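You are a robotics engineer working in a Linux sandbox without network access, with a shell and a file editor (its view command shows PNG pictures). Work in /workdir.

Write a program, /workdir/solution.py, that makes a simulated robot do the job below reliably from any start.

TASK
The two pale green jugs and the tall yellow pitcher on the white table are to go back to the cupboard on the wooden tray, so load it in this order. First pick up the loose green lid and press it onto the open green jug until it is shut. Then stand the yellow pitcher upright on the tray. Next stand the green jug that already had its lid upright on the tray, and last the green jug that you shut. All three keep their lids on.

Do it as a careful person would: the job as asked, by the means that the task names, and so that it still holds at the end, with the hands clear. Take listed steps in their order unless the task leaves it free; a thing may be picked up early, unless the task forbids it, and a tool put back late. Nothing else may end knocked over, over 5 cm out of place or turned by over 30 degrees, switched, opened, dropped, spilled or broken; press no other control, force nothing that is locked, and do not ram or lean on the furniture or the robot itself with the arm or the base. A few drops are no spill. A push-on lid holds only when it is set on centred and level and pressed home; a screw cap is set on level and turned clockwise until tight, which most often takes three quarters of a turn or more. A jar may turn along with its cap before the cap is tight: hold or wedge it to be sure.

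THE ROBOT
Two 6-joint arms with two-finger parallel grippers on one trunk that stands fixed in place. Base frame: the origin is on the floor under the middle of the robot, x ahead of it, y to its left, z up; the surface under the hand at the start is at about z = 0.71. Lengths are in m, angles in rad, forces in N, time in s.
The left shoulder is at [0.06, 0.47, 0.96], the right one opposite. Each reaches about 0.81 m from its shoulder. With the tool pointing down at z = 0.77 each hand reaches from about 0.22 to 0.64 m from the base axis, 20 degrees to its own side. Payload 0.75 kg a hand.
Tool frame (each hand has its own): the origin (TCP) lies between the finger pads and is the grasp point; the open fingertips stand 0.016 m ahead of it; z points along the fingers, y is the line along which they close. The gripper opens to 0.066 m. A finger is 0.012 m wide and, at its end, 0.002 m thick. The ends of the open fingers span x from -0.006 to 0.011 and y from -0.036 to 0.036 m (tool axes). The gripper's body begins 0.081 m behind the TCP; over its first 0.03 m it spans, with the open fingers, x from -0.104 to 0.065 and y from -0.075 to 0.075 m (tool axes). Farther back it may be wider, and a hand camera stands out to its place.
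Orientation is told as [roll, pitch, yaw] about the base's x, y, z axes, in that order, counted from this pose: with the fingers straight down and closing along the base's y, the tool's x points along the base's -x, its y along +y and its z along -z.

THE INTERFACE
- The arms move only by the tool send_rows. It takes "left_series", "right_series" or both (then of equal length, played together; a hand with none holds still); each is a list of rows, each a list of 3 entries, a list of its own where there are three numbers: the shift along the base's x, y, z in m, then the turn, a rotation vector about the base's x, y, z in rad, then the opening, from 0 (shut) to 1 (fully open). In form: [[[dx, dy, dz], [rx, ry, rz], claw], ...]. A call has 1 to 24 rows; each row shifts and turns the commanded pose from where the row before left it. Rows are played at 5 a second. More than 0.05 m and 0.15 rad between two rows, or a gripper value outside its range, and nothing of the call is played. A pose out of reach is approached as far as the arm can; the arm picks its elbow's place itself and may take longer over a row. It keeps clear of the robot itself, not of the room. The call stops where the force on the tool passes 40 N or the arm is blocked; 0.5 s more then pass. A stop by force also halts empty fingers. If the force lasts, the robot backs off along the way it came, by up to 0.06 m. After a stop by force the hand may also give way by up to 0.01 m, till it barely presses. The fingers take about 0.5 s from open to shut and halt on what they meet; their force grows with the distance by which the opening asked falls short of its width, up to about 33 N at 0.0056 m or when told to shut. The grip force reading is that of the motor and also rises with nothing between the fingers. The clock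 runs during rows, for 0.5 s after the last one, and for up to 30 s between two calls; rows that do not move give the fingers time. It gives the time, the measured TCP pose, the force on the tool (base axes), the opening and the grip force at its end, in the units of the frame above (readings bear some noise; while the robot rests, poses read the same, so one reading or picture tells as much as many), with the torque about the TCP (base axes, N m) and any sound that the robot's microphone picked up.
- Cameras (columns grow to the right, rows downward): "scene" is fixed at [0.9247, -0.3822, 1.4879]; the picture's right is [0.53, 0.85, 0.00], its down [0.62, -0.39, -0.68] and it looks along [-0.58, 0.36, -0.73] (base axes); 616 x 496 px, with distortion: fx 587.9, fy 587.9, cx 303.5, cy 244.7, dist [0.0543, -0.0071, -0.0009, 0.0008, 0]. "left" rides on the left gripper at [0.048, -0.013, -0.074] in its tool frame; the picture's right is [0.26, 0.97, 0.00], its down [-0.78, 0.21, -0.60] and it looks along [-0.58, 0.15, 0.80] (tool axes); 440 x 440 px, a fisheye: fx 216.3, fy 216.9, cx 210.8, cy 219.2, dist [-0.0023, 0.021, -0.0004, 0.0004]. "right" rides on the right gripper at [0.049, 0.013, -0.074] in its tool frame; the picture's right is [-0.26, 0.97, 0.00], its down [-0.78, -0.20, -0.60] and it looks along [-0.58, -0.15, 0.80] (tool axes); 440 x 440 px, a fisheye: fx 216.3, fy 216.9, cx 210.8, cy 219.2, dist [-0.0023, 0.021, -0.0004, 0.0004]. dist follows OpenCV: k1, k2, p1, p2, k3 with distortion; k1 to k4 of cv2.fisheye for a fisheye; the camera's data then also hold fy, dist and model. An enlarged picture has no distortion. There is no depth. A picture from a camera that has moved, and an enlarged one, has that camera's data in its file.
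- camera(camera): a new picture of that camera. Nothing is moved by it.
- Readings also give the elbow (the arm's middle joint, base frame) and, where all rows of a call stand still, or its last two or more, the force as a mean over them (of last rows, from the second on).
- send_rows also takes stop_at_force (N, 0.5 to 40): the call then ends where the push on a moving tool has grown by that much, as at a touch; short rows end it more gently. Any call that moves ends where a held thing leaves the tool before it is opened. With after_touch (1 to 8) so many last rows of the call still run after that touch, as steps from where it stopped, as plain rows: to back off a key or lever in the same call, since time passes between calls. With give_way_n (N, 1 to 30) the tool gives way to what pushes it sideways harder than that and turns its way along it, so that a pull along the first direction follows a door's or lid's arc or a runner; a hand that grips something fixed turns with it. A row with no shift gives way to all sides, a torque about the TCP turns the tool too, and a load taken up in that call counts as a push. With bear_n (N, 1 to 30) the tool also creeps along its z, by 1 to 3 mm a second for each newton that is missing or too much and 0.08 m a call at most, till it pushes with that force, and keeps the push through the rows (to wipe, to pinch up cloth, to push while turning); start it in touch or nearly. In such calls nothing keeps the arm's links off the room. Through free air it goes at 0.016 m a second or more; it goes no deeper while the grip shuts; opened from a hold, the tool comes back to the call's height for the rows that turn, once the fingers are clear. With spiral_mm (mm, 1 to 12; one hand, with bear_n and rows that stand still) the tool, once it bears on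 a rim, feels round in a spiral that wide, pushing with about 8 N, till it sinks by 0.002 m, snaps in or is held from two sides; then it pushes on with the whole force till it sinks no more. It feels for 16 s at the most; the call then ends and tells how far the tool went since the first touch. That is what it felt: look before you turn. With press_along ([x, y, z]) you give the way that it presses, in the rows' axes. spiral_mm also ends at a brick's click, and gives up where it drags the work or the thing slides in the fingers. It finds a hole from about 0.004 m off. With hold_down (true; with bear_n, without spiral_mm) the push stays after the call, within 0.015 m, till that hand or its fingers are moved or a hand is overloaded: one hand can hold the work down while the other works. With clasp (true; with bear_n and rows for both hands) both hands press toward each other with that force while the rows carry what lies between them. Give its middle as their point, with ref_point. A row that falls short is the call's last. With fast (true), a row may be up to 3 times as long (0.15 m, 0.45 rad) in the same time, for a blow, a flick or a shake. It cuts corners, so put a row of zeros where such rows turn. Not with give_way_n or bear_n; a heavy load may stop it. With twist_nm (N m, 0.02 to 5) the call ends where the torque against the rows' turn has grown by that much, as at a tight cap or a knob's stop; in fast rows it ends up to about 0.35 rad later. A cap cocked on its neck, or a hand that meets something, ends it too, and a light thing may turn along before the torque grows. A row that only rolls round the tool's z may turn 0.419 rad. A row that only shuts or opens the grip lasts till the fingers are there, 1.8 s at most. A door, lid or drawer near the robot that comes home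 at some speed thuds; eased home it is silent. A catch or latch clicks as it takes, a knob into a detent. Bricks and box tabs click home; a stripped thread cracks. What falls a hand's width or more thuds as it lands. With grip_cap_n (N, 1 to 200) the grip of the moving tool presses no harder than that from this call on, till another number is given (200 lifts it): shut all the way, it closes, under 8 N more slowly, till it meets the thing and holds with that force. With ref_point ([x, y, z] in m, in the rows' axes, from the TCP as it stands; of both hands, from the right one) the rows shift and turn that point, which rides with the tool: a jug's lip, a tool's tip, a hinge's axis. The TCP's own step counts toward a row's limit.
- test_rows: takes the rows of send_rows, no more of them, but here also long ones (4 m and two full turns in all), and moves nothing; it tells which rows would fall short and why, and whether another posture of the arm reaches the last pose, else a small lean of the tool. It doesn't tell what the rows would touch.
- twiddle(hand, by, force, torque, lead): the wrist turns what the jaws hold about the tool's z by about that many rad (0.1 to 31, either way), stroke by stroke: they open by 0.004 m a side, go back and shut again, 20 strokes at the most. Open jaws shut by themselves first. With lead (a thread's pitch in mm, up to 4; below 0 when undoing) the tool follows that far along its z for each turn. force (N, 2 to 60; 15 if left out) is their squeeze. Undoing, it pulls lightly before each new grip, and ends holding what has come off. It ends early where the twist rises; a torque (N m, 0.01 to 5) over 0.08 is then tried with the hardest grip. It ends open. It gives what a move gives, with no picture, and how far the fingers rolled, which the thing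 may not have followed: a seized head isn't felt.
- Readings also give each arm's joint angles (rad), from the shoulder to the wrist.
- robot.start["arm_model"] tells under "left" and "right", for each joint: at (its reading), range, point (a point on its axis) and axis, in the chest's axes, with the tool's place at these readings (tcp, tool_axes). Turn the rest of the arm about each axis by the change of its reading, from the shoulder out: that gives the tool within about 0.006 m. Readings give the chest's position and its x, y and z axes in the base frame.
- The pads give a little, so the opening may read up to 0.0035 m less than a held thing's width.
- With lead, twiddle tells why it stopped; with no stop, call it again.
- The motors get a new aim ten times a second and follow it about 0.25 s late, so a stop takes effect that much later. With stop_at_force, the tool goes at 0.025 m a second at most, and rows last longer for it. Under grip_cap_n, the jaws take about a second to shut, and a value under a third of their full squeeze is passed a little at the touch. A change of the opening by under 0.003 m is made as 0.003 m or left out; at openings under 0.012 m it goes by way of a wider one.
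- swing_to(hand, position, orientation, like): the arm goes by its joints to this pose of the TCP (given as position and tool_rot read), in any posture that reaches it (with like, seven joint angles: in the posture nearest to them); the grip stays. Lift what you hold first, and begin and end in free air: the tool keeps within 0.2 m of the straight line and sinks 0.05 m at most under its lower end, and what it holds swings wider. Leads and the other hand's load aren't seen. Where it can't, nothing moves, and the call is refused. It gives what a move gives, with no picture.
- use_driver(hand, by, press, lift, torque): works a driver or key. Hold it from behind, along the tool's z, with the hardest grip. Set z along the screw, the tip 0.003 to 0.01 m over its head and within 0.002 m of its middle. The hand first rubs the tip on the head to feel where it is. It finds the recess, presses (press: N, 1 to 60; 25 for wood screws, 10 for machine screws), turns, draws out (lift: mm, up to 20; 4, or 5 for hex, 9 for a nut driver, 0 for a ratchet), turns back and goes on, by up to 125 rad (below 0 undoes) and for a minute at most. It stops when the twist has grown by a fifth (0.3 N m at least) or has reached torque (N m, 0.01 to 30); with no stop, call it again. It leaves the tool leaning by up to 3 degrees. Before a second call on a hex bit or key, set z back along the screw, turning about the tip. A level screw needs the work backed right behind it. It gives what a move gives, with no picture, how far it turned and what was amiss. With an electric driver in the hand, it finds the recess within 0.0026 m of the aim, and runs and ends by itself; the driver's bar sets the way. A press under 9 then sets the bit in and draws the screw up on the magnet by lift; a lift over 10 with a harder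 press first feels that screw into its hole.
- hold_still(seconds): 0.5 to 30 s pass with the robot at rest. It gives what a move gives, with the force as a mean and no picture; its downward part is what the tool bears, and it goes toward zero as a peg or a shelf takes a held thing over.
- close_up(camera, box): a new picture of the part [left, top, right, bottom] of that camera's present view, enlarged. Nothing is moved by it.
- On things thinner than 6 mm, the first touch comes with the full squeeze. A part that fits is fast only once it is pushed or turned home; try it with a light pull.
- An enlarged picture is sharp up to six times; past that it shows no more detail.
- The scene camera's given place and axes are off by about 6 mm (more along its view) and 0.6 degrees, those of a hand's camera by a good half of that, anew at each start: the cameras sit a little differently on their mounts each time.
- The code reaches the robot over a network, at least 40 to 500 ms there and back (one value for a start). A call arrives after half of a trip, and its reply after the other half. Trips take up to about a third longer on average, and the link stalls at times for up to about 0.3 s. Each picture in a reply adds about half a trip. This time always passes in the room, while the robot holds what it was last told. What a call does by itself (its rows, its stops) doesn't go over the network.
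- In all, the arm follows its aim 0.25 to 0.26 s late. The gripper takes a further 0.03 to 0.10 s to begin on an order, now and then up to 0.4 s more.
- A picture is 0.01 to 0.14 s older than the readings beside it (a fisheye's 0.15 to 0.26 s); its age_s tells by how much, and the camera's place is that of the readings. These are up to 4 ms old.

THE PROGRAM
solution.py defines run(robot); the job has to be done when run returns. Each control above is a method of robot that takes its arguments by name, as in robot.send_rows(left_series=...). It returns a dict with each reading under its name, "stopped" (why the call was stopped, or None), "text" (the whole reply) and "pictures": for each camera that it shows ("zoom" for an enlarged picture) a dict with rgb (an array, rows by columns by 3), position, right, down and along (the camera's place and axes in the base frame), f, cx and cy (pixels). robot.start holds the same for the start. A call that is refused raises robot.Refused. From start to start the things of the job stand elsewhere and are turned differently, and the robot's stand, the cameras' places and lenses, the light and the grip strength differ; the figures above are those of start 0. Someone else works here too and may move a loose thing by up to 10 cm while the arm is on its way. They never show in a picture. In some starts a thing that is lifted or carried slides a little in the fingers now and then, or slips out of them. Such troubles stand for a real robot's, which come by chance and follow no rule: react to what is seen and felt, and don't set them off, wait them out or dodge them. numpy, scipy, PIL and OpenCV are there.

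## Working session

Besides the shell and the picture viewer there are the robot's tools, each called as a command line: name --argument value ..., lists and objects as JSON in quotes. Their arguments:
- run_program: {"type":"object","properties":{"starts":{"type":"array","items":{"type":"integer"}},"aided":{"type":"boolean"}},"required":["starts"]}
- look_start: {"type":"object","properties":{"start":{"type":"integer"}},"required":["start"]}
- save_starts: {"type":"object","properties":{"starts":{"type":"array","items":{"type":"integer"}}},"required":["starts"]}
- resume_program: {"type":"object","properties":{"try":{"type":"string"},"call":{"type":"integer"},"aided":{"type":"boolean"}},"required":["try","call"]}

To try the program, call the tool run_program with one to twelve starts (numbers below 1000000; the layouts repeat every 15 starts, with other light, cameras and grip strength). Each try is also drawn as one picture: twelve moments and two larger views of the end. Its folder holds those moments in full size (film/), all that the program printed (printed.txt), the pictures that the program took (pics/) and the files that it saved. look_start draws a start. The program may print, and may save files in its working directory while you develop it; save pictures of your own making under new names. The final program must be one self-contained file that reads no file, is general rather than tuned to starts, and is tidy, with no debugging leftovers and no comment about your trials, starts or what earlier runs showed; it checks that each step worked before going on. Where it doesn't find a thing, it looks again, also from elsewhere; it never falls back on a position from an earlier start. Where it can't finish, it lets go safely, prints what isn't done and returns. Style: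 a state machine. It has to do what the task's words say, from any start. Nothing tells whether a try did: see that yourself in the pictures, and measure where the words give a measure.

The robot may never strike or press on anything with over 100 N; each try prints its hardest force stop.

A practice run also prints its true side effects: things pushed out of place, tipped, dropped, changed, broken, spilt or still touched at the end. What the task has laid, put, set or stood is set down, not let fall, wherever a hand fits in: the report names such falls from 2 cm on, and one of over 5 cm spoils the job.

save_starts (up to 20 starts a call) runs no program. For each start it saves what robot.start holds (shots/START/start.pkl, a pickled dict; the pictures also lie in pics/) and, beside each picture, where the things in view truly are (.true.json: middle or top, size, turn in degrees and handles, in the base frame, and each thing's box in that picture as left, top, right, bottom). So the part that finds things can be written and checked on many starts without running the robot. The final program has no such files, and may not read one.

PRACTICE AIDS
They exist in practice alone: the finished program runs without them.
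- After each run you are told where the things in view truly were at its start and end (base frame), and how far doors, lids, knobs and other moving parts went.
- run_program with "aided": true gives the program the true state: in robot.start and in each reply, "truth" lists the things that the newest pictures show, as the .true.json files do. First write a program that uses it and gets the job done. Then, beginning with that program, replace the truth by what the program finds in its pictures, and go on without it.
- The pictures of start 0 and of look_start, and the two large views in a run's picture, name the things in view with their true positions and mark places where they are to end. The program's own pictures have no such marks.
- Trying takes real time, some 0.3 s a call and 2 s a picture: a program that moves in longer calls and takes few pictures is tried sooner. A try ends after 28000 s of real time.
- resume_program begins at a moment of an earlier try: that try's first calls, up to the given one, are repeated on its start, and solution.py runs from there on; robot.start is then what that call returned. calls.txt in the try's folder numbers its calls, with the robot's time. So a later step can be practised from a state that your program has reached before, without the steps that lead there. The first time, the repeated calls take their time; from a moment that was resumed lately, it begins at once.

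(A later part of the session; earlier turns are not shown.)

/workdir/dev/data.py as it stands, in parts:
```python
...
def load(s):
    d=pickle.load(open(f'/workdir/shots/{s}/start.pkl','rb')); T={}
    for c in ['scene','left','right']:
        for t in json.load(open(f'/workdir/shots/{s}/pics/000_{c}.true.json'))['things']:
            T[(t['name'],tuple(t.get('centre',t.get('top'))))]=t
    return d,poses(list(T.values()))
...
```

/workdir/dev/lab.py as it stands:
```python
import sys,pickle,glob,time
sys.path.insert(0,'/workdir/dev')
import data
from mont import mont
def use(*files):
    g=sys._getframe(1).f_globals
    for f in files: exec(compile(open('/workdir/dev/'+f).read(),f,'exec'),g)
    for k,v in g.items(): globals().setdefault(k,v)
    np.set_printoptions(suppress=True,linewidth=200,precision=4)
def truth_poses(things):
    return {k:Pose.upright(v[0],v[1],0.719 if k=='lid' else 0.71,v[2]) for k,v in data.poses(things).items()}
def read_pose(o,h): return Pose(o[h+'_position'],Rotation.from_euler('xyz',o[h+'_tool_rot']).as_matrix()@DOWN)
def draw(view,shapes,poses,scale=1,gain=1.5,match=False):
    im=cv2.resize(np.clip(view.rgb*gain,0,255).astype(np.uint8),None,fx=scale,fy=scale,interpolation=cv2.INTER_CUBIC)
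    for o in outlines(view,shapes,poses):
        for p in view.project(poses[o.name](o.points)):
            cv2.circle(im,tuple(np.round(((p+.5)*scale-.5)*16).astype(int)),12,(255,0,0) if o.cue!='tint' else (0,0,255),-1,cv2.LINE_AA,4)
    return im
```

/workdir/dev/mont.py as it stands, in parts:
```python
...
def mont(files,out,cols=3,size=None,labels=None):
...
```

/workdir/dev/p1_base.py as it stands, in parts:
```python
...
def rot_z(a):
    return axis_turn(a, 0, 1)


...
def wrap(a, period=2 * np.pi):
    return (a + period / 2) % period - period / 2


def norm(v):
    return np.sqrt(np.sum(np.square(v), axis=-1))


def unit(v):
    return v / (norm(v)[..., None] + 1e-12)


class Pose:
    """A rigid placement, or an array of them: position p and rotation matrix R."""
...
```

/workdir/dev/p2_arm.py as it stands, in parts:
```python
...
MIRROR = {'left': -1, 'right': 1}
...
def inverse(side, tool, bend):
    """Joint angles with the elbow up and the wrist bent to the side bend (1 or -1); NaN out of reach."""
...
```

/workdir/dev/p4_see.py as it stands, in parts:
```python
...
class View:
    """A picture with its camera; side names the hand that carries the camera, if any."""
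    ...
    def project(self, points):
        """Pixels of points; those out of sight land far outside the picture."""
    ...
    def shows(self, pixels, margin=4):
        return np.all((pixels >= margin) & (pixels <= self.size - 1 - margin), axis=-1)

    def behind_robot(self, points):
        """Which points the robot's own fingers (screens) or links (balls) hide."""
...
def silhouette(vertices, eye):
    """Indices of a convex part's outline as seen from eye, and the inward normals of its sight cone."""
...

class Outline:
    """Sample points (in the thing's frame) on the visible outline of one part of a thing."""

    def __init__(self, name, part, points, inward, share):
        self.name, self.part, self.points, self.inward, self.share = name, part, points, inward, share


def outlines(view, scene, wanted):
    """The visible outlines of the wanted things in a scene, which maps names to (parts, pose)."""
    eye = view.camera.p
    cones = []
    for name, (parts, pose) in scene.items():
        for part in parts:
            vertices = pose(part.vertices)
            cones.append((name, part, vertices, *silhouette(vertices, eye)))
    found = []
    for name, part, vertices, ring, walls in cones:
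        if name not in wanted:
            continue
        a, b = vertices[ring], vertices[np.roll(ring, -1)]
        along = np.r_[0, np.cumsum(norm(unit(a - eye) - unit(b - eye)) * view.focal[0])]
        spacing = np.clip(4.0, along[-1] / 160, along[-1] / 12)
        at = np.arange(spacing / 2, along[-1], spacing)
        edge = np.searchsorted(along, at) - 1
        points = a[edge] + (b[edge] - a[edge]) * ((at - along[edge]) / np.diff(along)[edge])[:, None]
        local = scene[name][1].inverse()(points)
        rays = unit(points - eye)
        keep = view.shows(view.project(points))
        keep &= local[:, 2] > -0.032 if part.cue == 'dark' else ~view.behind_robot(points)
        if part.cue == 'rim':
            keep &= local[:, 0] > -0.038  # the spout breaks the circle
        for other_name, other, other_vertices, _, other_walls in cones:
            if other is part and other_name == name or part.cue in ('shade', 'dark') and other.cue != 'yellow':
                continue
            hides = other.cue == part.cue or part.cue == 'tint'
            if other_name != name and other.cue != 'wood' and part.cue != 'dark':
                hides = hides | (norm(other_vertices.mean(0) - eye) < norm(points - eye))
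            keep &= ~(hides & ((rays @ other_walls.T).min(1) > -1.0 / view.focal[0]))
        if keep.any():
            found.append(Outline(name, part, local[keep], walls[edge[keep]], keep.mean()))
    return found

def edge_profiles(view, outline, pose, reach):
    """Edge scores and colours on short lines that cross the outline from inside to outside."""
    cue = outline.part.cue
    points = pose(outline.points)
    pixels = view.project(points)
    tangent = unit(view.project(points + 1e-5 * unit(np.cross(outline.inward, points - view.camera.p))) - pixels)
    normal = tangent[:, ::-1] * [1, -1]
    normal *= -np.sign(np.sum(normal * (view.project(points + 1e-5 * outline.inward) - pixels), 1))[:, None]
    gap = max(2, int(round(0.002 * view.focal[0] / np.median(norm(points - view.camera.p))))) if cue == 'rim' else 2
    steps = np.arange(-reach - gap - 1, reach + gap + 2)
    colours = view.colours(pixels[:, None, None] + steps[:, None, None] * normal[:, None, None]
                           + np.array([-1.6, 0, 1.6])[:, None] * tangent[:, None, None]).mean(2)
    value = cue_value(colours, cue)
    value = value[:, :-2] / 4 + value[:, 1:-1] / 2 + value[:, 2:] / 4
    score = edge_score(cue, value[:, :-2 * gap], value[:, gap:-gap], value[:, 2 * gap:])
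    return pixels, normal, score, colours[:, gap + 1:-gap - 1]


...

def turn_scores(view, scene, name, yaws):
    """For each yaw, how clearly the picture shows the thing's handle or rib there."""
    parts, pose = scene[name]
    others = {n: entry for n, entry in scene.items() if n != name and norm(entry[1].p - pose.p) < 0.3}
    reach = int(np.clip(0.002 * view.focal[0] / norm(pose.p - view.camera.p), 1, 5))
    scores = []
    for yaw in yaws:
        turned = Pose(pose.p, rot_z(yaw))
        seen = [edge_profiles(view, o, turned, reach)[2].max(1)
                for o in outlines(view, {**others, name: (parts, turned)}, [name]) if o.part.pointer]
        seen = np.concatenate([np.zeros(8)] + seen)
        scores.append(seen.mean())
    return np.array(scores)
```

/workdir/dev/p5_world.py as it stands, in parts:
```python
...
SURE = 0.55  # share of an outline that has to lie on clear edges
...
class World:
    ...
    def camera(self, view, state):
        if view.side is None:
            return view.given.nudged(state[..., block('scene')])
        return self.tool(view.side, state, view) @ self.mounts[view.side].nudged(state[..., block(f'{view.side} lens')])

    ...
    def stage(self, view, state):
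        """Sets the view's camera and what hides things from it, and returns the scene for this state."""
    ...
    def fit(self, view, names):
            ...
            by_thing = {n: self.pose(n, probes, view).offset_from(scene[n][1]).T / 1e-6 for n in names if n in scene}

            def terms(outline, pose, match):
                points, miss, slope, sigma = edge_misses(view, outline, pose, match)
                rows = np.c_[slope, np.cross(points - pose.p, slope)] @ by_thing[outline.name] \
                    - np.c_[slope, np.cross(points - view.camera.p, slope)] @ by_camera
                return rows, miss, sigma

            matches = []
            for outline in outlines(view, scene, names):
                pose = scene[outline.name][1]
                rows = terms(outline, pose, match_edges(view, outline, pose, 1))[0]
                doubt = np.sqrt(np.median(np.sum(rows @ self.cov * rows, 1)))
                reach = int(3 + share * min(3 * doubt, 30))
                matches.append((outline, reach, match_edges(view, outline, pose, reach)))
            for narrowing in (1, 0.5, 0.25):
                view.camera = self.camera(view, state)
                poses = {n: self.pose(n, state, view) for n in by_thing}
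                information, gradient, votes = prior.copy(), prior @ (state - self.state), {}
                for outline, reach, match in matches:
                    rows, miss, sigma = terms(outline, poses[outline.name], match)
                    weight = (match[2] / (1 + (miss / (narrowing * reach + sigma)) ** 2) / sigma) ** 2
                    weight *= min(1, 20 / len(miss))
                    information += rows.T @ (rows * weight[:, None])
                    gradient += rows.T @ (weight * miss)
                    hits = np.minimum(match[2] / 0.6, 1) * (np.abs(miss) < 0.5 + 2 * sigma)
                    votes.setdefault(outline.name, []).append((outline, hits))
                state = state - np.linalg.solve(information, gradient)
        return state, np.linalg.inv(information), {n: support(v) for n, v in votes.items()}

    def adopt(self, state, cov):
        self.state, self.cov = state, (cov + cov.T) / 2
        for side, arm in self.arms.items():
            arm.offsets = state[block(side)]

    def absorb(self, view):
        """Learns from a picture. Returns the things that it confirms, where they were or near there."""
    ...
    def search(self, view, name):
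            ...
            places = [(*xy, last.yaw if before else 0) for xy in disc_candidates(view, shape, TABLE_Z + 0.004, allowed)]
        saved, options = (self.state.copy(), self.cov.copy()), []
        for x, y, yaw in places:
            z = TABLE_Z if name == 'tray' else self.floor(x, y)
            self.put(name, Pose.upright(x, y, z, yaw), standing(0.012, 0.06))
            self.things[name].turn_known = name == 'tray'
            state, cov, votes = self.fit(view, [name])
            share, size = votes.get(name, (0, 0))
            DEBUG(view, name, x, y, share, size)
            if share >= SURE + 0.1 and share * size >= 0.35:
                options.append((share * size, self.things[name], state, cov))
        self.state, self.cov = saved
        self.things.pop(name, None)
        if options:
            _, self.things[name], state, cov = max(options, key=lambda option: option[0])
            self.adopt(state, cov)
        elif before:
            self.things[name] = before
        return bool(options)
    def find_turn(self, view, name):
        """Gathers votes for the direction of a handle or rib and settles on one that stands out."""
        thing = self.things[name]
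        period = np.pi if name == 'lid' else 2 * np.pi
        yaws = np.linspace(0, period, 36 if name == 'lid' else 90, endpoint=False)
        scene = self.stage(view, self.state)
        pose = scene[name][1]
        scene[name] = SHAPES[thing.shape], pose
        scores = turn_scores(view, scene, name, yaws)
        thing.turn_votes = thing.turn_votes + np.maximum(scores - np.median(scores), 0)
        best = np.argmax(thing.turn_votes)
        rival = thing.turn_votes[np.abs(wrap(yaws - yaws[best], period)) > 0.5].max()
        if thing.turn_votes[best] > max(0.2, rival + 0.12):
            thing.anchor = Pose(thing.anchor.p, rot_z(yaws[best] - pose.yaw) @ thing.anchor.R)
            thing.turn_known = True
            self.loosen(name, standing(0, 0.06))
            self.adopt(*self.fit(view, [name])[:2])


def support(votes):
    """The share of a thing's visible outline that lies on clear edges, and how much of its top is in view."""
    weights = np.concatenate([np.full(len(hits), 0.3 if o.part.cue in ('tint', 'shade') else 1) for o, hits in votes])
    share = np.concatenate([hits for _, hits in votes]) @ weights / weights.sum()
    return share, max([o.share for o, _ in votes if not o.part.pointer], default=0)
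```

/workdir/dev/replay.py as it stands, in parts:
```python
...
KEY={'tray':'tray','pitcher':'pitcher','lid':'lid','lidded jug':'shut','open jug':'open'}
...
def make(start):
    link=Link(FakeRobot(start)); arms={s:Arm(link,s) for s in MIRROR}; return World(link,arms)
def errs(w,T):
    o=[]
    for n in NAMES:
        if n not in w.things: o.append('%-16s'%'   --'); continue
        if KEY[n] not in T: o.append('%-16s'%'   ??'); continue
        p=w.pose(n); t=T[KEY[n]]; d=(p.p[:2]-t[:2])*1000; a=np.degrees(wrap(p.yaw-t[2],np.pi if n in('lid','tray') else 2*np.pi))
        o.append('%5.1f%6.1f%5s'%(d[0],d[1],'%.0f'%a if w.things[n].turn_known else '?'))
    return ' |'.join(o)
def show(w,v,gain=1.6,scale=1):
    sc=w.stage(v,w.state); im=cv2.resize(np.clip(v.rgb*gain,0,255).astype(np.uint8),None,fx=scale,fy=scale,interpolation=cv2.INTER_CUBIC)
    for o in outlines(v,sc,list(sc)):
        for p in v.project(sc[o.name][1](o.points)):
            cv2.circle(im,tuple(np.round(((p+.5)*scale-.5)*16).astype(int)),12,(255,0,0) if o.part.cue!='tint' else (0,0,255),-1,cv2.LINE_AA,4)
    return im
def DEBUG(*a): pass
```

View /workdir/tmp/a.png

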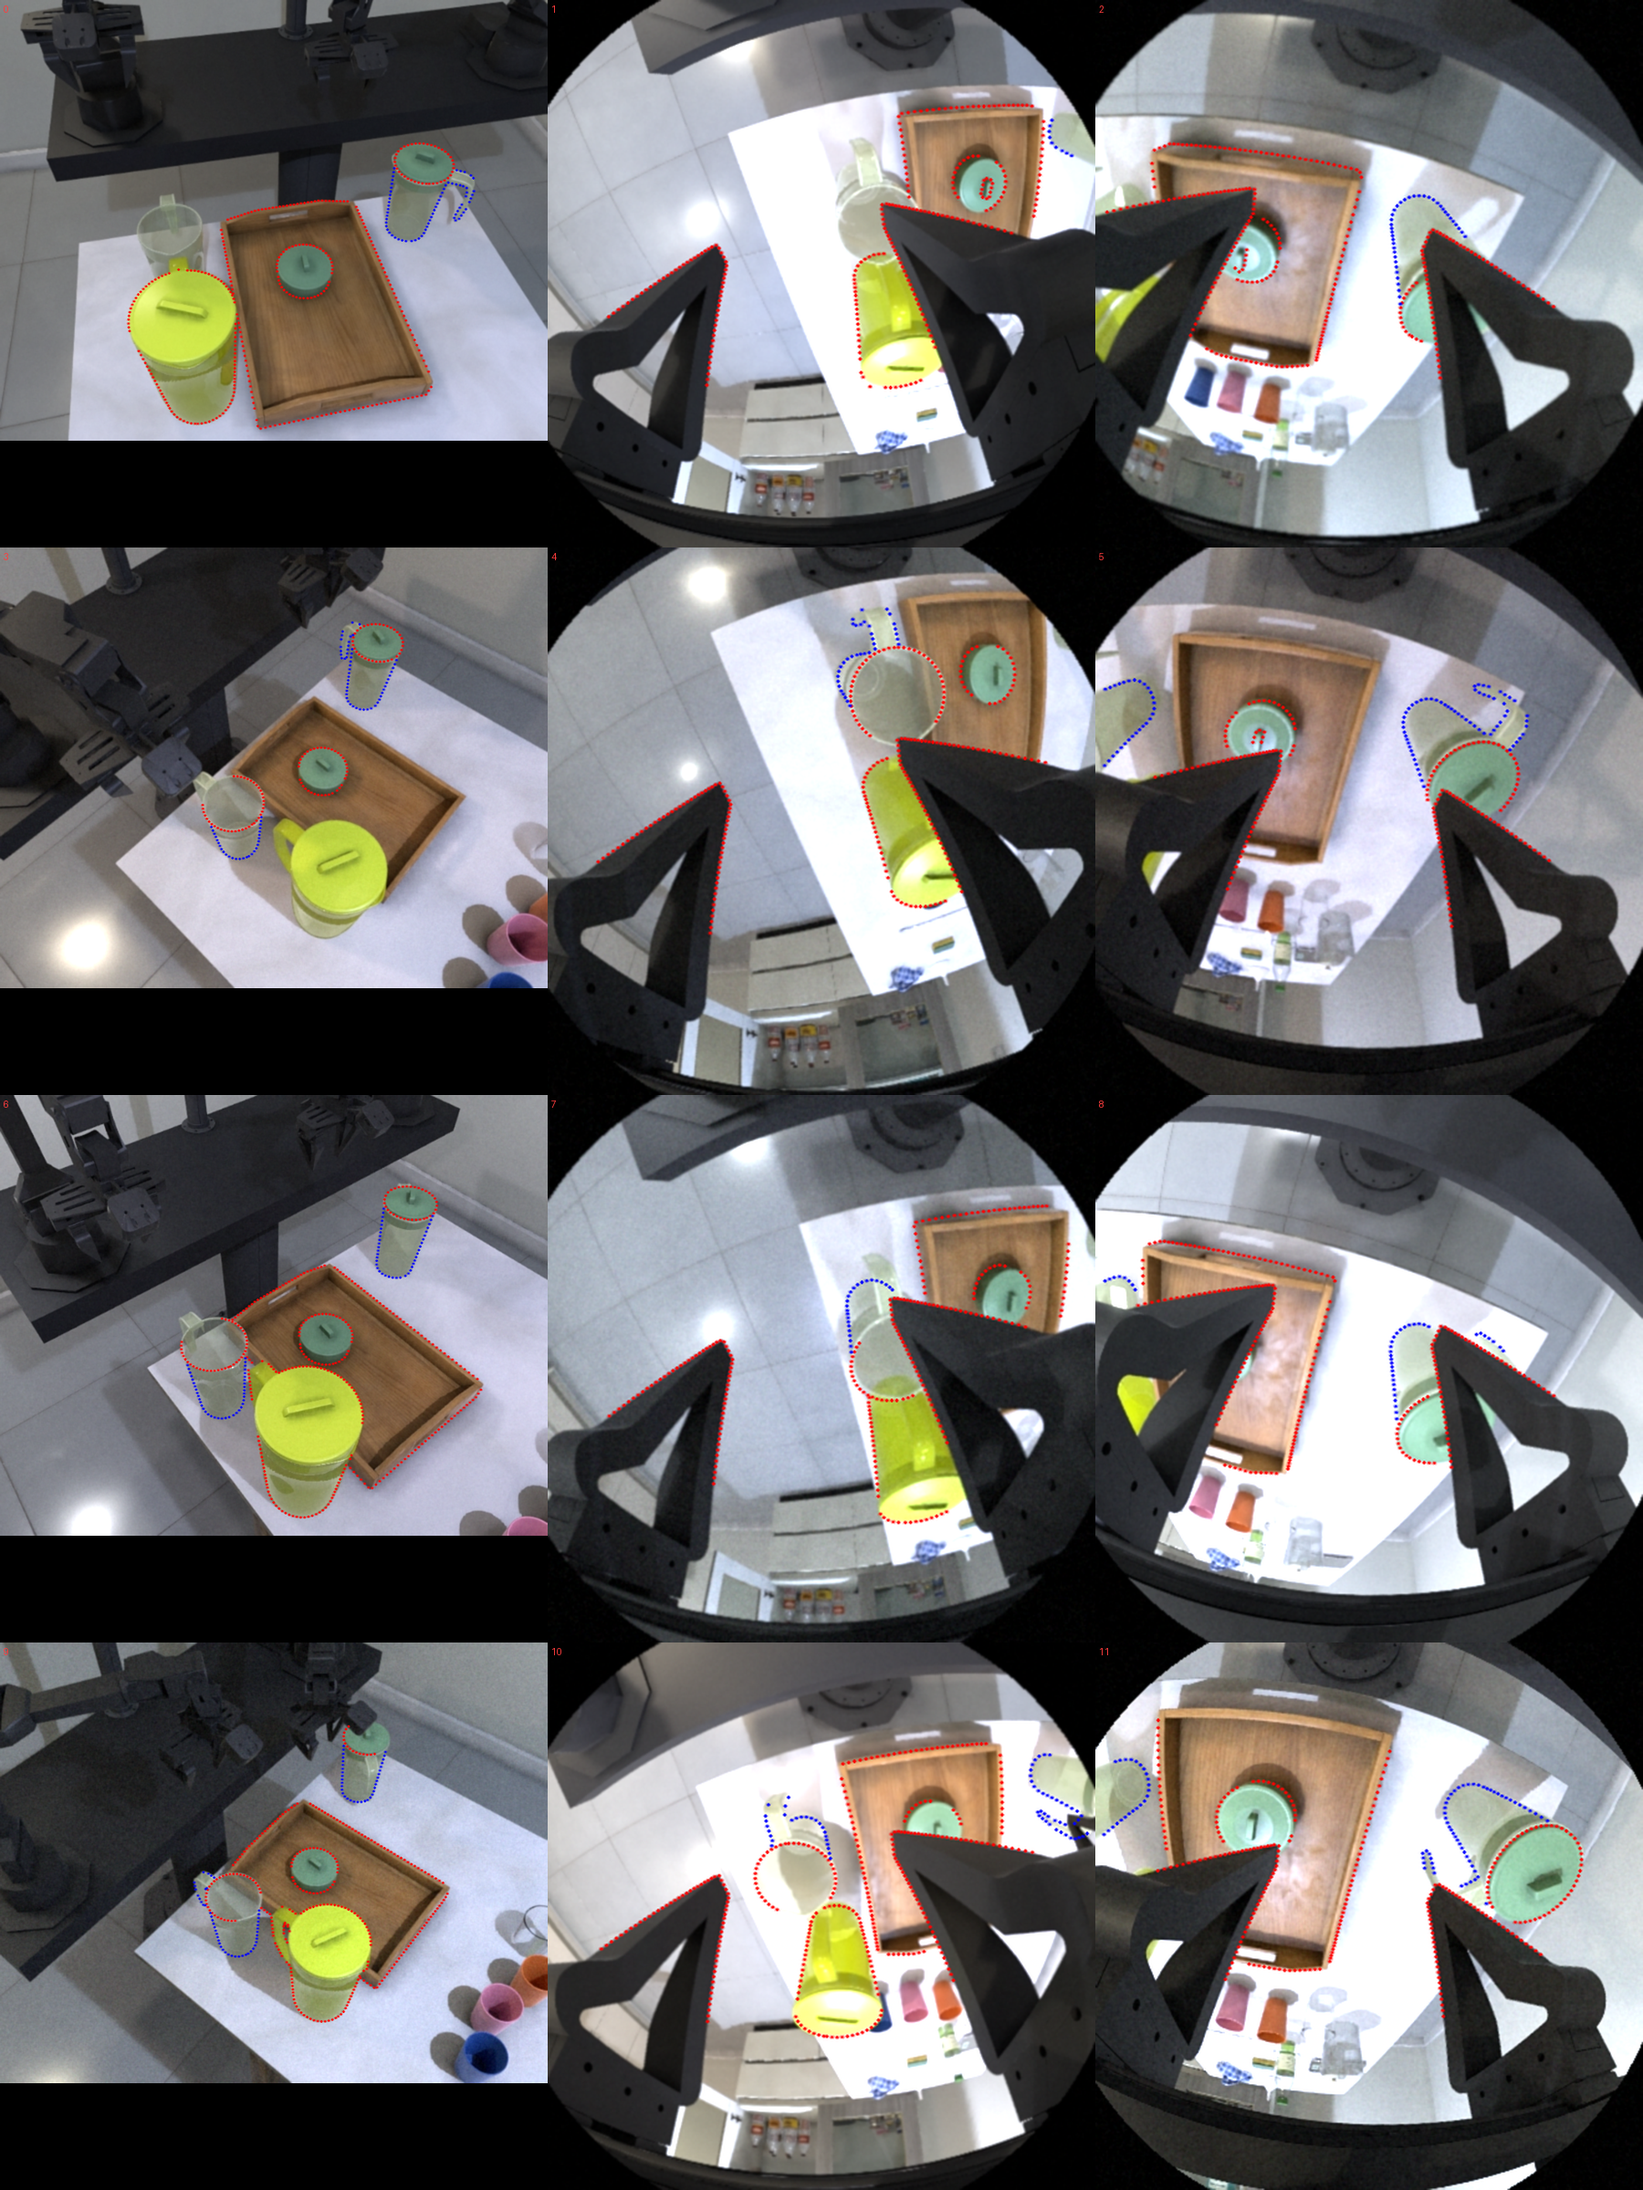

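```bash
cd /workdir; python3 - <<'E'
s=open('dev/p4_see.py').read()
a=s.index('class Outline:'); b=s.index('def edge_profiles')
s=s[:a]+'''class Outline:
    """Sample points (in the thing's frame) on the visible outline of one part, and how many more are hidden."""

    def __init__(self, name, part, points, inward, hidden):
        self.name, self.part, self.points, self.inward, self.hidden = name, part, points, inward, hidden


def outlines(view, scene, wanted, gap=1.0):
    """The outlines of the wanted things in a scene, which maps names to (parts, pose).

    Points within gap pixels of something that hides them are left out."""
    eye = view.camera.p
    cones = []
    for name, (parts, pose) in scene.items():
        for part in parts:
            vertices = pose(part.vertices)
            cones.append((name, part, vertices, *silhouette(vertices, eye)))
    found = []
    for name, part, vertices, ring, walls in cones:
        if name not in wanted:
            continue
        a, b = vertices[ring], vertices[np.roll(ring, -1)]
        along = np.r_[0, np.cumsum(norm(unit(a - eye) - unit(b - eye)) * view.focal[0])]
        spacing = np.clip(4.0, along[-1] / 160, along[-1] / 12)
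        at = np.arange(spacing / 2, along[-1], spacing)
        edge = np.searchsorted(along, at) - 1
        points = a[edge] + (b[edge] - a[edge]) * ((at - along[edge]) / np.diff(along)[edge])[:, None]
        local = scene[name][1].inverse()(points)
        rays = unit(points - eye)
        own = np.ones(len(points), bool)
        free = view.shows(view.project(points))
        if part.cue == 'dark':
            own &= local[:, 2] > -0.032  # only the blades have straight edges
        else:
            free &= ~view.behind_robot(points)
        if part.cue == 'rim':
            own &= local[:, 0] > -0.038  # the spout breaks the circle
        for other_name, other, other_vertices, _, other_walls in cones:
            if other is part and other_name == name or part.cue == 'dark':
                continue
            depth = (rays @ other_walls.T).min(1) * view.focal[0]
            blends = other.cue == part.cue or part.cue == 'tint'
            if other_name == name:
                own &= ~(blends & (depth > (-1 if other.pointer else -gap)))
            elif other.cue != 'dark':
                nearer = norm(other_vertices.mean(0) - eye) < norm(points - eye)
                free &= ~((blends | nearer & (other.cue not in ('wood', 'rim'))) & (depth > -gap))
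        keep = own & free
        if own.any():
            found.append(Outline(name, part, local[keep], walls[edge[keep]], np.sum(own & ~free)))
    return found


'''+s[b:]
a=s.index('def turn_scores')
s=s[:a]+'''def turn_scores(view, scene, name, yaws):
    """For each yaw, the length of the handle's or rib's outline that lies on edges, less the length that does not."""
    parts, pose = scene[name]
    others = {n: entry for n, entry in scene.items() if n != name and norm(entry[1].p - pose.p) < 0.35}
    per_metre = view.focal[0] / norm(pose.p + [0, 0, 0.1] - view.camera.p)
    reach = int(np.clip(0.002 * per_metre, 1, 4))
    scores = np.zeros(len(yaws))
    for i, yaw in enumerate(yaws):
        turned = Pose(pose.p, rot_z(yaw))
        for outline in outlines(view, {**others, name: (parts, turned)}, [name], 3 + 0.004 * per_metre):
            if outline.part.pointer and len(outline.points):
                scores[i] += np.sum(edge_profiles(view, outline, turned, reach)[2].max(1) - 0.35) * 4 / per_metre
    return scores
'''
open('dev/p4_see.py','w').write(s)

s=open('dev/p5_world.py').read()
s=s.replace("""            matches = []
            for outline in outlines(view, scene, names):
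""","""            matches, found = [], outlines(view, scene, names)
            for outline in (o for o in found if len(o.points)):
""")
s=s.replace("""                information, gradient, votes = prior.copy(), prior @ (state - self.state), {}
""","""                information, gradient, hits = prior.copy(), prior @ (state - self.state), {}
""")
a=s.index("                    weight *= min(1, 20"); b=s.index("    def adopt")
s=s[:a]+'''                    weight *= min(1, 25 / len(miss))
                    # A whole outline may look a little too large or shifted; such errors do not average out.
                    common = np.c_[0.7 * sigma, 0.25 * match[1]]
                    spread = np.diag(1 / (weight + 1e-9)) + common @ common.T
                    weighted = np.linalg.solve(spread, rows).T
                    information += weighted @ rows
                    gradient += weighted @ miss
                    hits[outline] = np.sum(np.minimum(match[2] / 0.6, 1) * (np.abs(miss) < 0.5 + 2 * sigma))
                state = state - np.linalg.solve(information, gradient)
        return state, np.linalg.inv(information), {o.name: support(o.name, found, hits) for o in hits}

'''+s[b:]
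a=s.index("def support(")
s=s[:a]+'''def support(name, found, hits):
    """The share of a thing's visible outline that lies on clear edges, and the share of it that is in view."""
    hit, shown, hidden = np.sum([np.array([hits.get(o, 0), len(o.points), o.hidden])
                                 * (0.3 if o.part.cue in ('tint', 'shade') else 1) for o in found if o.name == name], 0)
    return hit / shown, shown / (shown + hidden)
'''
s=s.replace("if share >= SURE + 0.1 and share * size >= 0.35:","if share >= (0.6 if shape == 'open jug' else 0.8) and size >= 0.35:")
s=s.replace("options.append((share * size,","options.append((share + 0.2 * size,")
s=s.replace("DEBUG(view, name, x, y, share, size)","DEBUG(view, name, *self.pose(name, state).p[:2], share, size)")
s=s.replace("""        scores = turn_scores(view, scene, name, yaws)
        thing.turn_votes = thing.turn_votes + np.maximum(scores - np.median(scores), 0)
""","""        if name == 'lid' and view.focal[0] / norm(pose.p - view.camera.p) < 900:
            return
        thing.turn_votes = thing.turn_votes + turn_scores(view, scene, name, yaws)
""")
s=s.replace("""        if thing.turn_votes[best] > max(0.2, rival + 0.12):
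""","""        DEBUG2(view, name, yaws[best], thing.turn_votes[best], rival)
        if thing.turn_votes[best] > max(rival, 0) + (0.015 if name == 'lid' else 0.03):
""")
open('dev/p5_world.py','w').write(s)
E
echo "def DEBUG2(*a): pass" >> dev/replay.py
cat > dev/e2.py <<'E'
from lab import *
import replay
from replay import *
def dbg(view,name,x,y,share,size):
    t=T[KEY[name]]; R.setdefault((name,bool(np.hypot(x-t[0],y-t[1])<0.035)),[]).append((round(share,2),round(size,2),s,view.side or 's'))
def dbg2(view,name,yaw,best,rival):
    t=T[KEY[name]]; R.setdefault((name+' turn',bool(abs(wrap(yaw-t[2],np.pi if name=='lid' else 2*np.pi))<0.25)),[]).append((round((best-max(rival,0))*10,2),round(best*10,2),s,view.side or 's'))
replay.DEBUG=dbg; replay.DEBUG2=dbg2; R={}; ims=[]
for s in range(15):
    d,T=data.load(s); w=make(d)
    for c in ('scene','right','left'):
        v=View(d['pictures'][c],None if c=='scene' else c); seen=w.absorb(v)
        if c=='left': print(s,errs(w,T))
        if s in(1,3,9,14): ims.append(show(w,v))
for k,v in sorted(R.items()):
    v.sort(); print(k,len(v),' '.join('%.2f/%.2f(%d%s)'%(a,b,c,d[0]) for a,b,c,d in (v[:12] if k[1] else v[-6:])))
mont(ims[:12],'tmp/a.png',3,500)
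E
export OMP_NUM_THREADS=1; python3 dev/e2.py
cat > dev/e3.py <<'E'
from replay import *
ims=[]
def line(im,v,a,b,c=(255,0,0)):
    P=v.project(np.linspace(a,b,30)); P=P[np.all(abs(P)<3000,1)]; cv2.polylines(im,[np.round(P).astype(np.int32)],False,c,1)
for r in ('runs/011_start5','runs/011_start13'):
    log=pickle.load(open(r+'/log.pkl','rb')); w=make(log[0][2])
    for c in('scene','right','left'): w.absorb(View(log[0][2]['pictures'][c],None if c=='scene' else c))
    for n,k,o in log[1:]:
        w.link.readings.update(o)
        for c,p in o.get('pictures',{}).items():
            v=View(p,c if c in MIRROR else None); 
            if c!='zoom': w.absorb(v); continue
            w.stage(v,w.state); im=np.clip(v.rgb*2,0,255).astype(np.uint8)
            for p,r_ in zip(*v.balls):
                u=v.project(p)
                if abs(u).max()<2000: cv2.circle(im,tuple(np.round(u).astype(int)),int(r_*v.focal[0]/norm(p-v.camera.p)),(255,0,0),1)
            ims.append(im)
for s in (1,2,4,11):
    d,T=data.load(s); w=make(d)
    for c in('scene','right','left'): w.absorb(View(d['pictures'][c],None if c=='scene' else c))
    v=View(d['pictures']['scene']); w.stage(v,w.state); im=np.clip(v.rgb*2.5,0,255).astype(np.uint8)
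    X,Z,Y=0.19,0.833,0.58
    for z in(Z,Z-.04): line(im,v,(X,-Y,z),(X,Y,z))
    for y in(-Y,Y): line(im,v,(X,y,Z),(-.15,y,Z))
    line(im,v,(-.1,0,Z),(-.1,0,1.4),(0,255,0))
    ims.append(im)
mont(ims,'tmp/b.png',4,480)
E
python3 dev/e3.py
```

```text
0  -3.6   4.9    ? | -3.7   5.7   -1 | -1.9   5.2    ? | -0.5   6.6   -1 | -4.8   7.7   -1
1  -7.4   2.9    ? | -5.2   4.6   -0 | -4.8   3.8    ? | -3.8   4.1    2 | -5.8   4.7    ?
2  15.3  12.9    1 |   --            |  8.6   4.6    ? |  7.0  10.7    2 | 11.2   7.6    ?
3  -8.4   5.0    ? |   --            | -2.7   7.7    ? |  0.3   3.8   -0 | -1.4   4.3    ?
4   1.9  -1.4    ? |  1.9  -0.4   -0 |  3.0  -1.5    ? |  4.2  -1.3    ? |   --           
5 -38.1 -25.1    ? |   --            | -8.5  -3.4    ? | -8.0 -10.2    1 | -4.9  -5.2    ?
6 -10.7   1.5    ? |-13.6   1.4    0 |-12.0  -0.3    ? |-14.4  -0.7    2 |-11.0   0.5    ?
7  -5.6  -1.1    ? | -7.5  -1.3    0 | -8.0  -2.9    ? | -8.7  -2.7    0 | -7.2  -1.4   -0
8  -7.5   0.2    ? | -8.1  -0.6   -1 | -0.9   1.7    ? |  2.3  -1.7   -0 | -0.7  -3.0    ?
9 -11.8  -6.0    ? |   --            |  1.4  -7.8    ? |  6.8 -13.2    ? |  3.6 -11.1    ?
10   0.8  -3.3    ? |  0.6  -3.4   -0 |  0.9  -4.1    ? |  2.9  -3.9   -1 |  0.9  -3.1    ?
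11  10.1  -7.5   -1 | 11.3  -6.5   -1 | 10.7  -7.4    ? | 12.2  -7.6    0 | 10.0  -4.1    2
12  -5.9  -9.1   -1 | -7.1  -8.1    0 | -6.9  -4.2    ? | -8.8 -12.6    ? | -5.2  -9.7    0
13   6.5   9.3    ? |  4.4   9.1    0 |  5.2   7.9    ? |  5.1   7.1   -1 |  5.9   8.3    ?
14 -18.3 -12.8    ? |   --            | -4.8   1.5    ? |-10.1   2.2    1 | -8.7   6.2    ?
('lid', False) 9 0.54/1.00(13s) 0.64/1.00(1s) 0.65/1.00(10s) 0.68/1.00(12s) 0.74/0.70(8s) 0.74/1.00(0s)
('lid', True) 39 0.89/1.00(2s) 0.89/1.00(2s) 0.90/1.00(4s) 0.91/1.00(7s) 0.91/1.00(7s) 0.92/0.45(14r) 0.92/0.45(14r) 0.92/0.45(14r) 0.92/1.00(4s) 0.92/1.00(5s) 0.93/1.00(5s) 0.93/1.00(5s)
('lidded jug', False) 31 0.48/0.82(10s) 0.50/0.45(11s) 0.50/0.57(7s) 0.54/0.45(11s) 0.66/0.76(14s) 0.93/1.00(9s)
('lidded jug', True) 14 0.90/1.00(2s) 0.91/1.00(1s) 0.92/1.00(7s) 0.93/1.00(4s) 0.94/0.70(14s) 0.94/1.00(0s) 0.94/1.00(6s) 0.94/1.00(13s) 0.96/0.82(8s) 0.97/0.78(12s) 0.97/1.00(10s) 0.98/1.00(5s)
('lidded jug turn', False) 4 0.00/0.00(9s) 0.00/0.00(12s) 0.00/0.00(13s) 0.01/0.01(14s)
('lidded jug turn', True) 15 0.03/0.03(2s) 0.15/0.15(9l) 0.24/0.24(4s) 0.30/0.30(8s) 0.35/0.36(14l) 0.36/0.36(3s) 0.56/0.56(5s) 0.63/0.63(2l) 0.63/0.63(10s) 0.64/0.64(7s) 0.64/0.65(6s) 0.68/0.68(1s)
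('open jug', False) 57 0.42/0.37(3s) 0.42/0.42(8r) 0.42/0.84(0s) 0.48/0.74(10s) 0.50/0.74(10s) 0.57/0.39(2r)
('open jug', True) 21 0.33/0.68(13r) 0.36/0.67(1r) 0.37/1.00(14r) 0.45/1.00(8r) 0.53/1.00(4s) 0.55/1.00(5r) 0.58/1.00(4r) 0.60/1.00(1s) 0.61/0.90(13s) 0.71/0.89(10s) 0.73/0.86(6s) 0.78/0.84(11s)
('open jug turn', False) 7 0.00/0.00(10s) 0.01/0.01(11s) 0.07/0.07(7s) 0.09/0.09(1s) 0.10/0.22(9s) 0.20/0.20(3s)
('open jug turn', True) 12 0.00/0.04(0s) 0.01/0.18(14s) 0.02/0.02(13s) 0.15/0.25(8s) 0.18/0.18(2r) 0.19/0.20(11r) 0.23/0.43(3r) 0.25/0.28(5s) 0.33/0.34(7r) 0.35/0.39(0r) 0.60/0.60(11l) 0.62/0.62(12s)
('pitcher', False) 13 0.31/1.00(2s) 0.82/1.00(11s) 0.97/0.41(9r) 1.00/0.83(5r) 1.00/0.83(5r) 1.00/0.84(5r)
('pitcher', True) 53 0.71/1.00(3s) 0.71/1.00(3s) 0.71/1.00(3s) 0.74/1.00(14s) 0.75/1.00(5s) 0.75/1.00(14s) 0.76/1.00(5s) 0.76/1.00(9s) 0.76/1.00(9s) 0.76/1.00(14s) 0.77/1.00(4s) 0.77/1.00(9s)
('pitcher turn', False) 10 0.00/0.00(6s) 0.00/0.00(9r) 0.00/0.00(11s) 0.00/0.00(14r) 0.01/0.02(5r) 0.05/0.05(8r)
('pitcher turn', True) 11 0.00/0.00(7s) 0.00/0.00(10r) 0.00/0.00(10s) 0.01/0.01(7r) 0.09/0.09(13r) 0.09/0.09(13s) 0.13/0.13(0r) 0.13/0.13(0s) 0.42/0.42(11r) 1.27/1.27(12s) 1.35/1.57(2s)
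('tray', False) 1 0.74/0.29(3r)
('tray', True) 19 0.57/0.77(3l) 0.61/1.00(3s) 0.62/1.00(8s) 0.65/1.00(5s) 0.65/1.00(9s) 0.65/1.00(14s) 0.72/0.52(12s) 0.75/0.56(2r) 0.78/1.00(2s) 0.80/0.70(8r) 0.80/0.89(4s) 0.86/0.83(0s)
```

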